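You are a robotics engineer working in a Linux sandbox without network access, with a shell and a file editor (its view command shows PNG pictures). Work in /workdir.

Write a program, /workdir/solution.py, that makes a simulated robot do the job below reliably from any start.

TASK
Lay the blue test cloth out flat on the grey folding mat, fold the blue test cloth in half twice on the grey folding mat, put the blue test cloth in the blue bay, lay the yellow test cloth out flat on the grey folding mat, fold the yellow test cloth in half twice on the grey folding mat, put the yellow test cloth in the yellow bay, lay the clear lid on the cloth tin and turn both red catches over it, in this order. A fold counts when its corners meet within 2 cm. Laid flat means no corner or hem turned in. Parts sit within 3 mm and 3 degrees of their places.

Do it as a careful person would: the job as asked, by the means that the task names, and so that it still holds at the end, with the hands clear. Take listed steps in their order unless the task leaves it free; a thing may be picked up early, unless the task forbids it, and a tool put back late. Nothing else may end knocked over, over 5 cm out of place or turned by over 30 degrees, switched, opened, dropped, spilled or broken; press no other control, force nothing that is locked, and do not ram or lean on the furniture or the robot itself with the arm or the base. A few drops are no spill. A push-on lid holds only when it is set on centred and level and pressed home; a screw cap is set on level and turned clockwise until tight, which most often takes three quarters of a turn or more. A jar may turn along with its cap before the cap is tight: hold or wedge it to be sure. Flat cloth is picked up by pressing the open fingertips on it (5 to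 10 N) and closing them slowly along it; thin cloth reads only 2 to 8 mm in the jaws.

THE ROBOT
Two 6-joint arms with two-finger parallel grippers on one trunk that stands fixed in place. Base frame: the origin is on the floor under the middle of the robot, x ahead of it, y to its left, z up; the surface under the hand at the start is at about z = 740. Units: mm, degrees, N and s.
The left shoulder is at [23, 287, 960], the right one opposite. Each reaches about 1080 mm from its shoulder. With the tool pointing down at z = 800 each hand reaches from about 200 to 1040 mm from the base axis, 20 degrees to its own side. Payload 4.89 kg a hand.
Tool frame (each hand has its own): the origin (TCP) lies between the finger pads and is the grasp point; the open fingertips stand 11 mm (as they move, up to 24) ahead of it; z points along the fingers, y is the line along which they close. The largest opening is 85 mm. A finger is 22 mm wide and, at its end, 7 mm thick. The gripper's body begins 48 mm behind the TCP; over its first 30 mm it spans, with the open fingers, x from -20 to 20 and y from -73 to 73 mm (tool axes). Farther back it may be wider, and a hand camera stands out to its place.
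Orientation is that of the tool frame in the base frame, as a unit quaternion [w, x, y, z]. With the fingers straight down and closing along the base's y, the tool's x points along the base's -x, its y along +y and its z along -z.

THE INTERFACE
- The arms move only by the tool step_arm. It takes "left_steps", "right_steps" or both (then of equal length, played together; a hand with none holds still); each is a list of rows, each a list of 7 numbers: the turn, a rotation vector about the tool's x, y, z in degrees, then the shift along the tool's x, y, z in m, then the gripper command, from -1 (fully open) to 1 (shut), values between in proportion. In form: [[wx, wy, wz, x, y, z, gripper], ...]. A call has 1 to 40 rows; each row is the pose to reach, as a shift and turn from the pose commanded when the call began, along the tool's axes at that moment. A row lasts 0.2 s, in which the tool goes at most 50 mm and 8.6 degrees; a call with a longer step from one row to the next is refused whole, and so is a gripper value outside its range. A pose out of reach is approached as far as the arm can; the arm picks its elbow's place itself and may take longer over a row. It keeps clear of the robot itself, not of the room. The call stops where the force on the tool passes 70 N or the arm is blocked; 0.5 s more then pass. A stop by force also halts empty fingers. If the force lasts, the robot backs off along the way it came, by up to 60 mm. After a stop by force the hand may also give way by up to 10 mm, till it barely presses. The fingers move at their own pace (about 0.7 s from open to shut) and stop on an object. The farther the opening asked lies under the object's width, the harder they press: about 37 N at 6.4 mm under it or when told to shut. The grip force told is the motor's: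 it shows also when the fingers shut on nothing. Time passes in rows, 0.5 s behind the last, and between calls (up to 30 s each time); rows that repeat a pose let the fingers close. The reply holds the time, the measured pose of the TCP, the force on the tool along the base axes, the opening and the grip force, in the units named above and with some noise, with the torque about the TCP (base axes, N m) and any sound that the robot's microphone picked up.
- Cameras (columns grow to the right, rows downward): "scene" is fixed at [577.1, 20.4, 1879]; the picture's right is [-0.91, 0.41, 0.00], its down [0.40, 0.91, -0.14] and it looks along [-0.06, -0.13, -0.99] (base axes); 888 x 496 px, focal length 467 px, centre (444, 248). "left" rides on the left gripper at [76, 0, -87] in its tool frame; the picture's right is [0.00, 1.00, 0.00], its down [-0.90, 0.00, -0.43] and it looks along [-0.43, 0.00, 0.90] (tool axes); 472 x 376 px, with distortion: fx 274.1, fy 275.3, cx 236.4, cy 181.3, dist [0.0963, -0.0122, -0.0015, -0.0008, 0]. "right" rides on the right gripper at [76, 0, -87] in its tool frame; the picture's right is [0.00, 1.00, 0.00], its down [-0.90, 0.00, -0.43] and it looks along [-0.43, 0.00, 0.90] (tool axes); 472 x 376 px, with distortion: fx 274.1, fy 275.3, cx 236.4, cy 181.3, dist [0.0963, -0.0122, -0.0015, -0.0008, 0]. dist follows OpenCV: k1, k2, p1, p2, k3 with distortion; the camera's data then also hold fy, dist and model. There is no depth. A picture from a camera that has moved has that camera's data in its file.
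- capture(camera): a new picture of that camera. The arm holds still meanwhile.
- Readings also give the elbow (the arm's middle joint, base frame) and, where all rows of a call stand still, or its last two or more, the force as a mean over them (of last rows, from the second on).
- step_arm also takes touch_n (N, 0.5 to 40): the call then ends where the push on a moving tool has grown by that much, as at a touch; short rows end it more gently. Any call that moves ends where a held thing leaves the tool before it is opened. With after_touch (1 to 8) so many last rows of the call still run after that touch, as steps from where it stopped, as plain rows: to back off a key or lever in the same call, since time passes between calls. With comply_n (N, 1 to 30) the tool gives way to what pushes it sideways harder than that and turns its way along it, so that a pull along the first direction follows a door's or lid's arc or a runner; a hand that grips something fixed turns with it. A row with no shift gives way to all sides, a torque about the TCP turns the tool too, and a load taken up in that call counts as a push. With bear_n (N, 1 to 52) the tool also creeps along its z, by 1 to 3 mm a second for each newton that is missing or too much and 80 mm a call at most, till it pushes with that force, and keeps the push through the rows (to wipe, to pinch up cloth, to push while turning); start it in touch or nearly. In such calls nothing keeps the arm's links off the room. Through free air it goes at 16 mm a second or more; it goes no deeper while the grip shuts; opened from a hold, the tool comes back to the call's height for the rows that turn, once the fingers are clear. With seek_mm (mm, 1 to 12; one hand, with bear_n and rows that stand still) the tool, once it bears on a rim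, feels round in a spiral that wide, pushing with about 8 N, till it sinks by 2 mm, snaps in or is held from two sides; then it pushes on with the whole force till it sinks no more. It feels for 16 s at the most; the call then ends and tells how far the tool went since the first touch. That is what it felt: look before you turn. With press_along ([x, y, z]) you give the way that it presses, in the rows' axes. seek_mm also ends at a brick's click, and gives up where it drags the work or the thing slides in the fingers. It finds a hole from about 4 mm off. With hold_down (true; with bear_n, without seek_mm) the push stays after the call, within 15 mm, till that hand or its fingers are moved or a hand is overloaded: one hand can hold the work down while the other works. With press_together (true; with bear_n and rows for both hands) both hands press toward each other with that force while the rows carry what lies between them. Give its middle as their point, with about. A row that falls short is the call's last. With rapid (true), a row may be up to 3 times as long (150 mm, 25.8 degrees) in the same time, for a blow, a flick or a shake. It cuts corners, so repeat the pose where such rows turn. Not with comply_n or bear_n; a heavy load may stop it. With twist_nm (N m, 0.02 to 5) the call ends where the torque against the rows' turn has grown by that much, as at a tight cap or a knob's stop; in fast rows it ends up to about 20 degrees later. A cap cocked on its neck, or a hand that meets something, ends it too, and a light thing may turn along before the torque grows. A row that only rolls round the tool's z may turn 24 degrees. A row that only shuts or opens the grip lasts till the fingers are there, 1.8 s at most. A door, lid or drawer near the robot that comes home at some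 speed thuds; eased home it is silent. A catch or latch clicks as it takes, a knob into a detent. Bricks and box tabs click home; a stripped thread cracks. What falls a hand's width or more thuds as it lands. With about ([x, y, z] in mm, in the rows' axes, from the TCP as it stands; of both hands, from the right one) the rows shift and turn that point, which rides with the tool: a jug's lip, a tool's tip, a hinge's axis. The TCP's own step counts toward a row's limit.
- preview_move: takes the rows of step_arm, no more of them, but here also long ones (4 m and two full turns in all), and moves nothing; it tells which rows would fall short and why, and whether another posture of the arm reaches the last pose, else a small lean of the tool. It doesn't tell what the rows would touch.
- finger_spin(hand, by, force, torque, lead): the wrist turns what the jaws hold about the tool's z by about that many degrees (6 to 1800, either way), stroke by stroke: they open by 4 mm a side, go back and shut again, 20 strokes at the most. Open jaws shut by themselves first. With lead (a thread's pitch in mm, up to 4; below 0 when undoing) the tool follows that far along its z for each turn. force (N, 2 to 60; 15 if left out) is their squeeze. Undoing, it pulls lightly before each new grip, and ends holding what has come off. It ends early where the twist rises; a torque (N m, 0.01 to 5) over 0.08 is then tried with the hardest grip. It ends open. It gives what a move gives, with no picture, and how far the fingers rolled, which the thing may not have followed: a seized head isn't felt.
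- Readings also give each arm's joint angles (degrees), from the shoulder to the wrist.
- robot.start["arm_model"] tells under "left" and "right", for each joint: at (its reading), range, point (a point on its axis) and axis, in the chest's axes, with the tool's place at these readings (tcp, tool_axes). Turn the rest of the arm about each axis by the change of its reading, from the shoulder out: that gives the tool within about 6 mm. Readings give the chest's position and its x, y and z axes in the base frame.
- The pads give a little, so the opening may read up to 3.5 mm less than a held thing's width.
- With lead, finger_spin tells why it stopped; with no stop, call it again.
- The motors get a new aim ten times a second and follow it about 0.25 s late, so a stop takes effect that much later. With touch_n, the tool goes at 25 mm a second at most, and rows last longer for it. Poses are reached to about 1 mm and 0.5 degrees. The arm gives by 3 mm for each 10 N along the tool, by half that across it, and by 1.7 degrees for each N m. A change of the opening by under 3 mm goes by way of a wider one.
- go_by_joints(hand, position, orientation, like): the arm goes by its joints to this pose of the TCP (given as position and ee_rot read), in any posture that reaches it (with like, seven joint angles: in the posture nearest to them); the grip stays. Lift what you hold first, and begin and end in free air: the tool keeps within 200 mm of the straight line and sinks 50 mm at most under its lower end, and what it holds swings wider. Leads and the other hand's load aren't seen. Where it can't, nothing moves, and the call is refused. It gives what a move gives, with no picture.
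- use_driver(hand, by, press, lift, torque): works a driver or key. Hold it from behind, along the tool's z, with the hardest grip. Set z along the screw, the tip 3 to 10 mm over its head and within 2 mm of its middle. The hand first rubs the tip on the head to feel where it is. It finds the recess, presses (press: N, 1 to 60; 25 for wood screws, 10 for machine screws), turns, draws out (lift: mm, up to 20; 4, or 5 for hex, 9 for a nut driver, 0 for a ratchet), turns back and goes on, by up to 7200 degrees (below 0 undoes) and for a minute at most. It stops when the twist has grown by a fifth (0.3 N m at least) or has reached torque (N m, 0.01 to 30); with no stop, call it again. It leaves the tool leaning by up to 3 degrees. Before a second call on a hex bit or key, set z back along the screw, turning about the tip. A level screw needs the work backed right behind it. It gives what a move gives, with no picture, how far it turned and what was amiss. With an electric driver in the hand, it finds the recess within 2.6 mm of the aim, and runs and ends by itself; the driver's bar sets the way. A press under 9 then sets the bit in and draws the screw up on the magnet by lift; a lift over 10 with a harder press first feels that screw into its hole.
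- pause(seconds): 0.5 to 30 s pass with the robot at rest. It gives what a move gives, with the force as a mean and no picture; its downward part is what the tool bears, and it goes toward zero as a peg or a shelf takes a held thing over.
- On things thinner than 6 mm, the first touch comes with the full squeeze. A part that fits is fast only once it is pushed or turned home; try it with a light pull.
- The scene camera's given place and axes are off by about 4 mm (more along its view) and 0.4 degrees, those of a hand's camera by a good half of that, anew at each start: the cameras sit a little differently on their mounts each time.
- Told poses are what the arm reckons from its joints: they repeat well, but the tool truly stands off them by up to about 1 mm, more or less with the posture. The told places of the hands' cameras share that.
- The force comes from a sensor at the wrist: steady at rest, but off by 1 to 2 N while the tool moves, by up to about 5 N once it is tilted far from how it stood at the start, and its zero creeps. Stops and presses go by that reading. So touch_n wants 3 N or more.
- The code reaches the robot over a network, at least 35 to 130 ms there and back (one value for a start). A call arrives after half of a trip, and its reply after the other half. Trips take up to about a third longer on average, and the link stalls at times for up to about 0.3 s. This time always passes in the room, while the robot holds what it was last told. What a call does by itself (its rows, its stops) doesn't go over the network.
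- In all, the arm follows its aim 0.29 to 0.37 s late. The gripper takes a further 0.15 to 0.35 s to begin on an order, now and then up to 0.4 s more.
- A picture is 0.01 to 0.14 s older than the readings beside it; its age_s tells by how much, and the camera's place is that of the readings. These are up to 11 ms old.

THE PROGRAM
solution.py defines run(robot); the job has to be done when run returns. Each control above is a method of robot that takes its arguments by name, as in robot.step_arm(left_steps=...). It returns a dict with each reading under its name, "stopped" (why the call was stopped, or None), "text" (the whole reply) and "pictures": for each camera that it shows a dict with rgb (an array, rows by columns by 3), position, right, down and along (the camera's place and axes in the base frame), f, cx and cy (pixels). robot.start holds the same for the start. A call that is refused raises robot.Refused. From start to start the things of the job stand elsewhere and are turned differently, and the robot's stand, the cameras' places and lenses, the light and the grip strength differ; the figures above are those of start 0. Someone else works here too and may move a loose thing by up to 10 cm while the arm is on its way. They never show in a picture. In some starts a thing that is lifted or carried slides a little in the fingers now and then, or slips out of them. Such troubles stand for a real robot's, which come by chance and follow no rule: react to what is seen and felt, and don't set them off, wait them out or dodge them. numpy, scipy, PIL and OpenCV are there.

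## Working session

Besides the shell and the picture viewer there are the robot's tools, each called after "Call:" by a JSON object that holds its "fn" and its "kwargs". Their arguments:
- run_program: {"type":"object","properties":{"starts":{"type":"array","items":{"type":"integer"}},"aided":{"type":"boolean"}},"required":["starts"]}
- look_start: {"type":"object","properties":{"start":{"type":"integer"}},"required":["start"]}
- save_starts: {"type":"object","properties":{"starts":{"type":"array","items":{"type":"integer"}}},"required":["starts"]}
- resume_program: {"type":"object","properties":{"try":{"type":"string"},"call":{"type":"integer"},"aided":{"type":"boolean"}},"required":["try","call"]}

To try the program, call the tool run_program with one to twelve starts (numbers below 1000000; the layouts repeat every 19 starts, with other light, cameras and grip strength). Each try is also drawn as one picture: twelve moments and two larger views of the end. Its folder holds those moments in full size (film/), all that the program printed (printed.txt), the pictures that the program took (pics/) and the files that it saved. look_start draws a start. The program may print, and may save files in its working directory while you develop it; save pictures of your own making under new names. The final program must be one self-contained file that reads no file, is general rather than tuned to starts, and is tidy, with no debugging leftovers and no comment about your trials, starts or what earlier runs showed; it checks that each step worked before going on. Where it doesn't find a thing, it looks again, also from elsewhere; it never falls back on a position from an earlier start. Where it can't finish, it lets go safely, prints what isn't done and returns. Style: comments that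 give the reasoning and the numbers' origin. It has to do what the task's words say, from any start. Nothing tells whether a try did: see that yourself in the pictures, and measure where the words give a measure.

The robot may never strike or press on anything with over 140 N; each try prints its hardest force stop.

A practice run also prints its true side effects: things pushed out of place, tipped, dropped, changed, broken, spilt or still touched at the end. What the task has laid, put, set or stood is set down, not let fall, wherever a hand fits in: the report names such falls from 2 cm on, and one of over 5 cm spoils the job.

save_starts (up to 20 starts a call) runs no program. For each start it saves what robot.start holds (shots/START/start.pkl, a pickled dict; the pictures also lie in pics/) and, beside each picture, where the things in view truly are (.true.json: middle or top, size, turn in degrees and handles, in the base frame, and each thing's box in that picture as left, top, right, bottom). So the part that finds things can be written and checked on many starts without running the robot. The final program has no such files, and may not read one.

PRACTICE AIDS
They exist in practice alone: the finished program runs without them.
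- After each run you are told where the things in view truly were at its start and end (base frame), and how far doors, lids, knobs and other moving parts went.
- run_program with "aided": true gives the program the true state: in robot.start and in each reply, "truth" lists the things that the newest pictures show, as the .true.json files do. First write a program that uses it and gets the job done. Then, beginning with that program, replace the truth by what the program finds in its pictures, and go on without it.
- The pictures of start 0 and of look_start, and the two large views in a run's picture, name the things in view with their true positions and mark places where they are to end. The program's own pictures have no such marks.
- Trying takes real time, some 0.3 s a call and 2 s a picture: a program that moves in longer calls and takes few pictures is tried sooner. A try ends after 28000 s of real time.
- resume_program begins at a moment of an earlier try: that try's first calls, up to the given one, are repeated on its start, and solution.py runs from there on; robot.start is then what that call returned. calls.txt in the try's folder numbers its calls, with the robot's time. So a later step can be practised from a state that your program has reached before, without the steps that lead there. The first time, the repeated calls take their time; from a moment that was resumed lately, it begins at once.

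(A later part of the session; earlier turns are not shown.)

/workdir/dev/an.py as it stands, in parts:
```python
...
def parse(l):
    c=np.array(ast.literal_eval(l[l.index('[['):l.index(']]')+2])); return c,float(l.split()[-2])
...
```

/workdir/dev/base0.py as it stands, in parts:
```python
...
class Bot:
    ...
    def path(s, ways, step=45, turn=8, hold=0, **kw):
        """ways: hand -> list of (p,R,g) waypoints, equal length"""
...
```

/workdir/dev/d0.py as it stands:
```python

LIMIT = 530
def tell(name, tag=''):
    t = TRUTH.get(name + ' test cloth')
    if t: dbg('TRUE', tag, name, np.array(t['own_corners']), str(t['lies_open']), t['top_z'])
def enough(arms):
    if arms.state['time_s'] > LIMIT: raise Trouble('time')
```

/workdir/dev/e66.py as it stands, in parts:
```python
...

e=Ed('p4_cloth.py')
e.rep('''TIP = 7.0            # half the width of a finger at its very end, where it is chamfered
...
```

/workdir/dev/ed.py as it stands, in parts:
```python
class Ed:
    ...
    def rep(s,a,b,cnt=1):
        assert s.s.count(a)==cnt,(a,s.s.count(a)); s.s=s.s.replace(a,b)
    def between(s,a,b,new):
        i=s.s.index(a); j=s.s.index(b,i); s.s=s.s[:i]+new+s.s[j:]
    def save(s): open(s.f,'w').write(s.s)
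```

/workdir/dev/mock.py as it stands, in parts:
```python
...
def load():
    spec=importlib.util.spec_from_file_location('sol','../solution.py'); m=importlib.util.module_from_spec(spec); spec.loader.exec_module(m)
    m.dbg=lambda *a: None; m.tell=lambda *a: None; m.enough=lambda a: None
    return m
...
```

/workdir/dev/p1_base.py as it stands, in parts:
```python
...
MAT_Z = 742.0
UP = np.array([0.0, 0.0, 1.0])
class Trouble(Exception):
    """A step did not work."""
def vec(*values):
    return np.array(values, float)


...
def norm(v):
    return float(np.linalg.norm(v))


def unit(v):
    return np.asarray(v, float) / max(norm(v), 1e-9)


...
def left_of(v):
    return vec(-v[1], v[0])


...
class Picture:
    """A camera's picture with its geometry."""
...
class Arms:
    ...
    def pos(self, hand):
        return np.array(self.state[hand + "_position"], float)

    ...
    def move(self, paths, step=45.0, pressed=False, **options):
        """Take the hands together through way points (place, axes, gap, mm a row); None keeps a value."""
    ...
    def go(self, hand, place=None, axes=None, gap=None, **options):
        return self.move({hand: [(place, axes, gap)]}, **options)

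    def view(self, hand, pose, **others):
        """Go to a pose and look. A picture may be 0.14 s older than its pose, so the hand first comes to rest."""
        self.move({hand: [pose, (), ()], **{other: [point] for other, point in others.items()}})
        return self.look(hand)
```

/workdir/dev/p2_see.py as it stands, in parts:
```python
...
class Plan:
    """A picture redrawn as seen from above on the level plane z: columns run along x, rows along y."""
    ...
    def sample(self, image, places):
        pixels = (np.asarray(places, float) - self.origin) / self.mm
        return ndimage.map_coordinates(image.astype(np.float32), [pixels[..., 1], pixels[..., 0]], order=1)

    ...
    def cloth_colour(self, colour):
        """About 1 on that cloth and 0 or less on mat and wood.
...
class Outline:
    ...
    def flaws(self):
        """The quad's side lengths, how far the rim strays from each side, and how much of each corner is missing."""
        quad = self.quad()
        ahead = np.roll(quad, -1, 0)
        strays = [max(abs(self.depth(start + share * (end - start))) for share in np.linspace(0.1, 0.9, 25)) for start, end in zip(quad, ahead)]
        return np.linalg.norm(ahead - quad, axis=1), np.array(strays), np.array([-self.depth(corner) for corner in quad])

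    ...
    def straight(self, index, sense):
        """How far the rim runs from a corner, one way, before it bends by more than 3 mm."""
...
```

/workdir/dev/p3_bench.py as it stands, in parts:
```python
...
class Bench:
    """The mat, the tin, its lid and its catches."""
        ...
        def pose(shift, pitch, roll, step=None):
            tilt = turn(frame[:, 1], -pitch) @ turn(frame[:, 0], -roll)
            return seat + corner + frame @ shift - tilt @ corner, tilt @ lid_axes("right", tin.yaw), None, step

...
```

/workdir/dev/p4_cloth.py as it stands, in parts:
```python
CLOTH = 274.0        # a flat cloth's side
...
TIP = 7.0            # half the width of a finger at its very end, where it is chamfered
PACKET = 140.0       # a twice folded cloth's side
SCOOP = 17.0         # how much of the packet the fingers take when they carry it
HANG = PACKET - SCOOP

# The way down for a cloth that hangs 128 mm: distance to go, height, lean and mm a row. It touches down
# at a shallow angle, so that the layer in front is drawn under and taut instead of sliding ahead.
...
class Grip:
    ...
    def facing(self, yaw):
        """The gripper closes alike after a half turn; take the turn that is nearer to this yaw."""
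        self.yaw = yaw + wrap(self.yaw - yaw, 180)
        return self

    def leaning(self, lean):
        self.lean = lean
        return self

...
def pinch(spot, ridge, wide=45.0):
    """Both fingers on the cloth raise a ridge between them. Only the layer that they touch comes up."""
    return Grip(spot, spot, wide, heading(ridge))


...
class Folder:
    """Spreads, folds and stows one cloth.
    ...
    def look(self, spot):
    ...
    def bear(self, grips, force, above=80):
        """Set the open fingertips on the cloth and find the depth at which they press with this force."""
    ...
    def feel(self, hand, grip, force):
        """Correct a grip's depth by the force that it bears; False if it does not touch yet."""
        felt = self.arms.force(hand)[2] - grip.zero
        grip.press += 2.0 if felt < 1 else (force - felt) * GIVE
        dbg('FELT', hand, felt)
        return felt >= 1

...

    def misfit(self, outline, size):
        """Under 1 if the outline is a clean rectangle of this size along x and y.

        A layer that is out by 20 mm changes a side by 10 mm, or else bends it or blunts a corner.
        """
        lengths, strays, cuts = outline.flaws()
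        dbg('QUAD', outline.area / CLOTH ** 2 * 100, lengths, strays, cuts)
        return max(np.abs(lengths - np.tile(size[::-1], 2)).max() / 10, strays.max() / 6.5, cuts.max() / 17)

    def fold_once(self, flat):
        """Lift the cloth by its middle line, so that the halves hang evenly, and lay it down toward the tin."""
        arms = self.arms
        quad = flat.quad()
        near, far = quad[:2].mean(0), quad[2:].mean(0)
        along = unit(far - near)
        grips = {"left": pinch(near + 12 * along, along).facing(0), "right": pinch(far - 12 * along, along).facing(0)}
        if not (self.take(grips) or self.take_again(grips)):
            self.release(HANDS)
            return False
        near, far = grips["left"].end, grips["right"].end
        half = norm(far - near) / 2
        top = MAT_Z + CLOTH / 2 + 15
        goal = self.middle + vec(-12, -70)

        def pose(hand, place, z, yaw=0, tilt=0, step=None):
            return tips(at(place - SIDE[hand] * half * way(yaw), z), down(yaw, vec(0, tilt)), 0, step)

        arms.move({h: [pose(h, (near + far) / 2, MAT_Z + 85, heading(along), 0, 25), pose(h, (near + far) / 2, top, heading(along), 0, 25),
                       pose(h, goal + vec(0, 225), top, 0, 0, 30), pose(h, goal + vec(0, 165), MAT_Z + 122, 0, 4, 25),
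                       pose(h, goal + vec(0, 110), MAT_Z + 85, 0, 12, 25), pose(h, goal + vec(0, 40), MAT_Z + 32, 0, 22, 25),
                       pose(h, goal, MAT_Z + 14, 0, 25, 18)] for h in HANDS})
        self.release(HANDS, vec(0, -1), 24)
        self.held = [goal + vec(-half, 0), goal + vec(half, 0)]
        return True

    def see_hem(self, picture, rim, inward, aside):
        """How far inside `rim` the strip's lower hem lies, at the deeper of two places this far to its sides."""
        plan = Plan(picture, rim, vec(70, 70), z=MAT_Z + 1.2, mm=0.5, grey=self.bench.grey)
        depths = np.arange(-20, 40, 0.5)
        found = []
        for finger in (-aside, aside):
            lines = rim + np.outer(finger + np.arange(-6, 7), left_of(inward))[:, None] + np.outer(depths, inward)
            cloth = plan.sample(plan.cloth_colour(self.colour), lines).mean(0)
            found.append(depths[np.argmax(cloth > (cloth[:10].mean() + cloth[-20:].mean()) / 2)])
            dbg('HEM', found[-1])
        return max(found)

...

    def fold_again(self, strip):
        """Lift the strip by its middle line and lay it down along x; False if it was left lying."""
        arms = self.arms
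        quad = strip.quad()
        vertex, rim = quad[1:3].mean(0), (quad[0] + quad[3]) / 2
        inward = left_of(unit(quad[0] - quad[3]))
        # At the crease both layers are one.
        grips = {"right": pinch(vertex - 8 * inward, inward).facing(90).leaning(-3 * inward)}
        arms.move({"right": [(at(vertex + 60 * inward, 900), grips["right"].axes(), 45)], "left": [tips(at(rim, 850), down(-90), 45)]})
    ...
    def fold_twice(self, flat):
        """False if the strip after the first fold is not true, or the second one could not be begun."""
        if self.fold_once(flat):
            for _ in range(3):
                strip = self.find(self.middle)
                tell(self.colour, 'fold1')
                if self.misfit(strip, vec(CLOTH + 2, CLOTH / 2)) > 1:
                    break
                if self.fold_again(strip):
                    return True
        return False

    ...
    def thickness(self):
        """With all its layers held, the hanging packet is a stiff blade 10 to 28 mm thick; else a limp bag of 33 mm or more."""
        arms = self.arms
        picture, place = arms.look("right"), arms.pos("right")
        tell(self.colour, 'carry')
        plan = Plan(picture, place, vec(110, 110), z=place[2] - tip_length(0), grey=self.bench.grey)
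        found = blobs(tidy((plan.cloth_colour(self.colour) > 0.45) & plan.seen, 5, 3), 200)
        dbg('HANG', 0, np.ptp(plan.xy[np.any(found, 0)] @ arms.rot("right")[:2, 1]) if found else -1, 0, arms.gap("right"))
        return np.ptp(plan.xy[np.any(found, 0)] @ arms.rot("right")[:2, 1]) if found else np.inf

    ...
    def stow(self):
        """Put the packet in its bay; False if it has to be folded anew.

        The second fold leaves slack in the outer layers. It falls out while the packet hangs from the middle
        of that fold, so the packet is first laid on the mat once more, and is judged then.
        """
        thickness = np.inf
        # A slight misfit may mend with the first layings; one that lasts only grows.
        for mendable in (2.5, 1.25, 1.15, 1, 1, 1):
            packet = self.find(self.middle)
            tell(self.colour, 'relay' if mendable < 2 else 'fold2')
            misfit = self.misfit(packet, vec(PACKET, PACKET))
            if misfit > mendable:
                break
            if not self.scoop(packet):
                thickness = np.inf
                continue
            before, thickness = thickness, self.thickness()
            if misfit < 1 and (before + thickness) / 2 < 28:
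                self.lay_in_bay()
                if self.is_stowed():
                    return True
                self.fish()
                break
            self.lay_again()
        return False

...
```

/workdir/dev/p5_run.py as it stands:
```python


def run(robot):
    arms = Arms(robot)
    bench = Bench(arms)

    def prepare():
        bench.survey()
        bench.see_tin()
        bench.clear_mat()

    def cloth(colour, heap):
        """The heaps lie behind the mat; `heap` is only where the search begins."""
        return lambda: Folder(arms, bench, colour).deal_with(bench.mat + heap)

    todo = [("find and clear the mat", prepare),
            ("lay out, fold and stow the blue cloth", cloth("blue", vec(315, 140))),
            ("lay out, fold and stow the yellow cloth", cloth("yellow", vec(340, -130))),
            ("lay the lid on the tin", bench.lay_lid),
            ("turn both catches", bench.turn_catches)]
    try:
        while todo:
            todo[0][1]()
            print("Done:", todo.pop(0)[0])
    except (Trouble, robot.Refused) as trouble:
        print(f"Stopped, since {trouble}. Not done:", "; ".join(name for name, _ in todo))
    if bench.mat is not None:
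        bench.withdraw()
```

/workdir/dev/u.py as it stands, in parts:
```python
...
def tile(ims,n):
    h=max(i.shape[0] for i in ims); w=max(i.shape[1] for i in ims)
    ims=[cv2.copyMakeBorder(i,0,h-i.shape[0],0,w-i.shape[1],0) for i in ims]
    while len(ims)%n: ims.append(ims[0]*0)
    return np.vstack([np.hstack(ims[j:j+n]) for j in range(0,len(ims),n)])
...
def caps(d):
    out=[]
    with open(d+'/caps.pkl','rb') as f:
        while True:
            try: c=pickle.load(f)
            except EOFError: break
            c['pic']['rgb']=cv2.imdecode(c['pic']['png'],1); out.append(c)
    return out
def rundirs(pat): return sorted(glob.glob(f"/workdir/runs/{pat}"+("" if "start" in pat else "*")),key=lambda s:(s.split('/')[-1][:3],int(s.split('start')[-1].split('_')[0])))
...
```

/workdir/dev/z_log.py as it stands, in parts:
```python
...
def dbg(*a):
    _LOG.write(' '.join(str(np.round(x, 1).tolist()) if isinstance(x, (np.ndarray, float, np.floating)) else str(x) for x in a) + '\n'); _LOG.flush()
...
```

```bash
cd /workdir/dev; cp p4_cloth.py p4_068.py; python3 - <<'E'
from ed import Ed
e=Ed('p4_cloth.py')
e.rep('''HANG = PACKET - SCOOP
''','''HANG = PACKET - SCOOP
DEPTHS = np.arange(-20, 40, 0.5)   # the places across a hem at which a picture is read
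''')
e.between("    def misfit(self, outline, size):","    def fold_once",'''    def misfit(self, outline, size, length, stray):
        """Under 1 if the outline is a rectangle of this size along x and y, with sides that true and that straight.

        A layer that is out by 20 mm lengthens a side by about half of that, or else bends it or blunts a corner.
        """
        lengths, strays, cuts = outline.flaws()
        dbg('QUAD', outline.area / CLOTH ** 2 * 100, lengths, strays, cuts)
        return max(np.abs(lengths - np.tile(size[::-1], 2)).max() / length, strays.max() / stray, cuts.max() / 17)

''')
e.rep("self.misfit(strip, vec(CLOTH + 2, CLOTH / 2)) > 1","self.misfit(strip, vec(CLOTH + 2, CLOTH / 2), 10, 6.5) > 1")
e.rep("self.misfit(packet, vec(PACKET, PACKET))","self.misfit(packet, vec(PACKET, PACKET), 12, 5.5)")
e.rep("(2.5, 1.25, 1.15, 1, 1, 1)","(2.5, 1.3, 1.1, 1, 1)")
e.rep("(before + thickness) / 2 < 28","(before + thickness) / 2 < 31.5")
e.rep("a stiff blade 10 to 28 mm thick; else a limp bag of 33 mm or more.","a stiff blade up to 30 mm thick; else it is a limp bag.")
e.between("    def see_hem(self","    def fold_again",'''    def across_hem(self, picture, rim, inward, aside, half):
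        """The cloth's colour at DEPTHS inside `rim`, along two bands this far to its sides and twice `half` wide."""
        plan = Plan(picture, rim, vec(70, 70), z=MAT_Z + 1.2, mm=0.5, grey=self.bench.grey)
        sideways = np.add.outer((-aside, aside), np.arange(-half, half + 0.1, 0.5))
        places = rim + sideways[..., None, None] * left_of(inward) + np.outer(DEPTHS, inward)
        return plan.sample(plan.cloth_colour(self.colour), places).mean(1)

    def see_hem(self, picture, rim, inward, aside):
        """How far inside `rim` the strip's lower hem lies, at the deeper of two places this far to its sides."""
        bands = self.across_hem(picture, rim, inward, aside, 6)
        return max(DEPTHS[np.argmax(cloth > (cloth[:10].mean() + cloth[-20:].mean()) / 2)] for cloth in bands)

    def see_margin(self, picture, rim, inward, wide, hem):
        """How much cloth shows between the hem and the nearer fingertip. No error of the camera's mount enters this."""
        slopes = ndimage.gaussian_filter1d(self.across_hem(picture, rim, inward, wide / 2 + 4, 2), 1, order=1)
        slopes *= np.abs(DEPTHS - hem - 2) < 11
        dbg('MARGIN', hem, DEPTHS[slopes.argmin(1)] - DEPTHS[slopes.argmax(1)])
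        return (DEPTHS[slopes.argmin(1)] - DEPTHS[slopes.argmax(1)]).min()

    def land_on_hem(self, rim, inward, crease):
        """Set the left hand's fingers on the lower layer of the strip's open side; their grip, or None.

        A pinch takes only the layer that it touches and those on it. So, while the right hand holds the crease,
        the fingertips' inner edges draw the top layer back by 12 mm. If the lower hem comes along, they land afresh
        at other places. They then rock onto their outer edges and slide back to 4 mm inside the lower hem:
        at 2 mm they slip off it, and at 6 mm they rest on the top layer.
        """
        arms = self.arms

        def edge_at(depth, lean, deeper=0.0):
            grip.start = grip.end = rim + (depth + TIP * np.cos(np.radians(lean))) * inward
            grip.press += deeper
            return grip.leaning(lean * inward).pose(grip.wide, -grip.press, 4)

        if not self.bear({"right": crease}, 6.0, 25):
            return None
        for wide in (45, 38, 54, 45):
            grip = pinch(rim, inward, wide).facing(-90)
            edge_at(5, 15)
            arms.go("left", arms.pos("left") + 8 * UP)
            hem = self.see_hem(arms.view("left", grip.pose(wide, 14)), rim, inward, wide / 2 + 2)
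            grip.press, depth = -1.0, hem + 7.5
            edge_at(depth - 12, -6)
            if not self.bear({"left": grip}, 3.5, 14):
                return None
            arms.move({"left": [edge_at(depth - 12, -6), edge_at(depth, -6), (), ()]}, pressed=True)
            picture = arms.look("left")
            dbg('BARE', self.see_hem(picture, rim, inward, wide / 2 - 10) - hem)
            if self.see_hem(picture, rim, inward, wide / 2 - 10) < hem + 2.2:
                break
        final = depth - np.clip(self.see_margin(picture, rim, inward, wide, hem) - 4, -1.5, 6.5)
        # The outer edges stand one layer lower, and at last they press harder, for the pinch.
        arms.move({"left": [edge_at(depth, -6), edge_at(depth, 0), edge_at(depth, 25, 0.7), edge_at(final, 25), edge_at(final, 25, 1.3), (), ()]},
                  pressed=True)
        self.feel("left", grip, 6.0)
        return grip

''')
e.save()
E
sed -i 's/^LIMIT = .*/LIMIT = 238/' d0.py
cat > x69.py <<'E'

_scoop = Folder.scoop
def _limited(self, packet):
    if self.arms.state['time_s'] > LIMIT + 52: raise Trouble('time')
    return _scoop(self, packet)
Folder.scoop = _limited
_feel = Folder.feel
def _felt(self, hand, grip, force):
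    if hand == 'left' and norm(grip.lean) > 20: self.arms.look('left'); dbg('ROCKED')
    return _feel(self, hand, grip, force)
Folder.feel = _felt
Bench.withdraw = lambda self: None
E
./mk.sh p1_base.py p2_see.py p3_bench.py p4_cloth.py p5_run.py d0.py; timeout 300 python3 mock.py 2>&1 | tail -6 | cut -c1-250
python3 - <<'E'
import re,numpy as np,sys
sys.path.insert(0,'.')
from u import *
import mock
m=mock.load()
class B: grey=(1,1,1)
for d in rundirs('068')[:6]:
    C={c['n']:c for c in caps(d)}; out=[]
    for l in open(d+'/log.txt'):
        k=re.match(r'\[(\d+) .*?\] capture',l)
        if k: n=int(k.group(1))
        k=re.search(r' l:(\[[^\]]*\]).*? g([\d.]+)',l)
        if k: pos=np.array(eval(k.group(1))); gap=float(k.group(2))
        if l.startswith('TRUE'): colour=l.split()[2]
        if l.startswith('BARE'):
            f=m.Folder.__new__(m.Folder); f.bench=B; f.colour=colour; p=m.Picture(C[n]['pic'])
            inward=m.unit(m.left_of(np.array(C[n]['pic']['right'][:2]))); inward*=-np.sign(inward[1]); rim=pos[:2]-inward*14
            h=f.see_hem(p,rim,inward,gap/2-10); out.append((float(l.split()[1]),float(h),float(f.see_margin(p,rim,inward,gap,h))))
    print(d[-3:],out)
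E
```

```text
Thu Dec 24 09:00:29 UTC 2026
smooth 32; [('left', [584.0, -32.0, 787.0]), ('right', [584.0, -164.0, 787.0]), ('left', [680.0, -30.0, 777.0]), ('right', [680.0, -161.0, 779.0]), ('left', [695.0, -30.0, 847.0]), ('right', [695.0, -161.0, 849.0])]
fold1 47; [('right', [515.0, -195.0, 925.0]), ('right', [675.0, -100.0, 779.0]), ('right', [690.0, -100.0, 849.0])]
[('right', [632.0, -197.0, 774.0]), ('right', [621.0, -197.0, 771.0]), ('right', [621.0, -197.0, 789.0]), ('right', [515.0, -195.0, 925.0]), ('right', [595.0, -82.0, 950.0]), ('right', [595.0, -82.0, 772.0]), ('left', [475.0, 258.0, 1020.0]), ('right
[('right', [515.0, -195.0, 960.0]), ('right', [781.0, -430.0, 788.0]), ('right', [781.0, -400.0, 918.0])] [ 730. -442.] False
False
fold2 101; 
155 [(-1.5, -2.0, 3.0), (0.5, -0.5, 2.0)]
156 [(2.0, 3.5, -10.5), (0.5, 2.0, 2.0), (1.0, 2.5, 2.0), (1.5, 2.5, 2.0)]
157 [(6.5, 7.0, 12.0), (3.5, 4.0, 2.0), (0.5, 1.5, 2.5), (0.5, 0.5, 3.5)]
158 [(6.5, 6.5, -14.5), (-0.5, 0.0, 4.5), (0.0, -0.5, 5.5)]
159 [(3.5, 3.5, 1.5), (3.5, 4.5, 4.5), (-0.5, -0.5, 3.0), (4.0, 5.0, -4.0), (0.0, 1.0, 3.5), (1.0, 1.5, 2.0)]
160 [(0.0, 0.5, 2.5)]
```

```bash
cd /workdir/dev; ls; cat mk.sh; cat x69.py; cat d0.py; wc -l p1_base.py p2_see.py p3_bench.py p4_cloth.py p5_run.py
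```

```text
after.py
allcaps.py
allv.py
an.py
base0.py
cases.pkl
col.py
d0.py
d1.py
e1.py
e10.py
e11.py
e12.py
e13.py
e14.py
e15.py
e2.py
e3.py
e4.py
e5.py
e6.py
e66.py
e7.py
e8.py
e9.py
ed.py
ed1.py
ed2.py
f1.py
f2.py
g.py
g1.py
g2.py
g3.py
g4.py
h1.py
h2.py
h3.py
heaps.py
look.py
mk.sh
mock.py
p1_065.py
p1_base.py
p2_see.py
p3_050.py
p3_065.py
p3_066.py
p3_bench.py
p4_050.py
p4_053.py
p4_054.py
p4_055.py
p4_063.py
p4_064.py
p4_065.py
p4_066.py
p4_068.py
p4_cloth.py
p4_old.py
p5_run.py
peek.py
r.sh
raw.py
rep.sh
seq.py
seq2.py
show.py
t1.py
t10.py
t11.py
t12.py
t13.py
t14.py
t15.py
t16.py
t17.py
t18.py
t19.py
t2.py
t20.py
t21.py
t22.py
t23.py
t24.py
t25.py
t26.py
t27.py
t28.py
t29.py
t3.py
t30.py
t31.py
t32.py
t33.py
t34.py
t35.py
t36.py
t37.py
t38.py
t39.py
t4.py
t40.py
t41.py
t42.py
t43.py
t44.py
t45.py
t46.py
t47.py
t48.py
t49.py
t5.py
t50.py
t51.py
t52.py
t53.py
t54.py
t55.py
t56.py
t57.py
t58.py
t59.py
t6.py
t60.py
t61.py
t62.py
t63.py
t64.py
t65.py
t66.py
t7.py
t8.py
t9.py
two.py
u.py
v
x10.py
x13.py
x6.py
x67.py
x69.py
x8.py
x9.py
x_common.py
y1.py
y2.py
z_log.py
#!/bin/bash
cd /workdir/dev; cat "$@" z_log.py > ../solution.py; python3 -c "import ast;ast.parse(open('../solution.py').read())"; date

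_scoop = Folder.scoop
def _limited(self, packet):
    if self.arms.state['time_s'] > LIMIT + 52: raise Trouble('time')
    return _scoop(self, packet)
Folder.scoop = _limited
_feel = Folder.feel
def _felt(self, hand, grip, force):
    if hand == 'left' and norm(grip.lean) > 20: self.arms.look('left'); dbg('ROCKED')
    return _feel(self, hand, grip, force)
Folder.feel = _felt
Bench.withdraw = lambda self: None

LIMIT = 238
def tell(name, tag=''):
    t = TRUTH.get(name + ' test cloth')
    if t: dbg('TRUE', tag, name, np.array(t['own_corners']), str(t['lies_open']), t['top_z'])
def enough(arms):
    if arms.state['time_s'] > LIMIT: raise Trouble('time')
  210 p1_base.py
  291 p2_see.py
  252 p3_bench.py
  692 p4_cloth.py
   28 p5_run.py
 1473 total
```

```bash
cd /workdir/dev; ./mk.sh p1_base.py p2_see.py p3_bench.py p4_cloth.py p5_run.py d0.py x69.py; python -c "import ast;ast.parse(open('../solution.py').read());print('ok')"; cat p5_run.py
```

```text
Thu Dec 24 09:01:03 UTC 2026
ok


def run(robot):
    arms = Arms(robot)
    bench = Bench(arms)

    def prepare():
        bench.survey()
        bench.see_tin()
        bench.clear_mat()

    def cloth(colour, heap):
        """The heaps lie behind the mat; `heap` is only where the search begins."""
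        return lambda: Folder(arms, bench, colour).deal_with(bench.mat + heap)

    todo = [("find and clear the mat", prepare),
            ("lay out, fold and stow the blue cloth", cloth("blue", vec(315, 140))),
            ("lay out, fold and stow the yellow cloth", cloth("yellow", vec(340, -130))),
            ("lay the lid on the tin", bench.lay_lid),
            ("turn both catches", bench.turn_catches)]
    try:
        while todo:
            todo[0][1]()
            print("Done:", todo.pop(0)[0])
    except (Trouble, robot.Refused) as trouble:
        print(f"Stopped, since {trouble}. Not done:", "; ".join(name for name, _ in todo))
    if bench.mat is not None:
        bench.withdraw()
```

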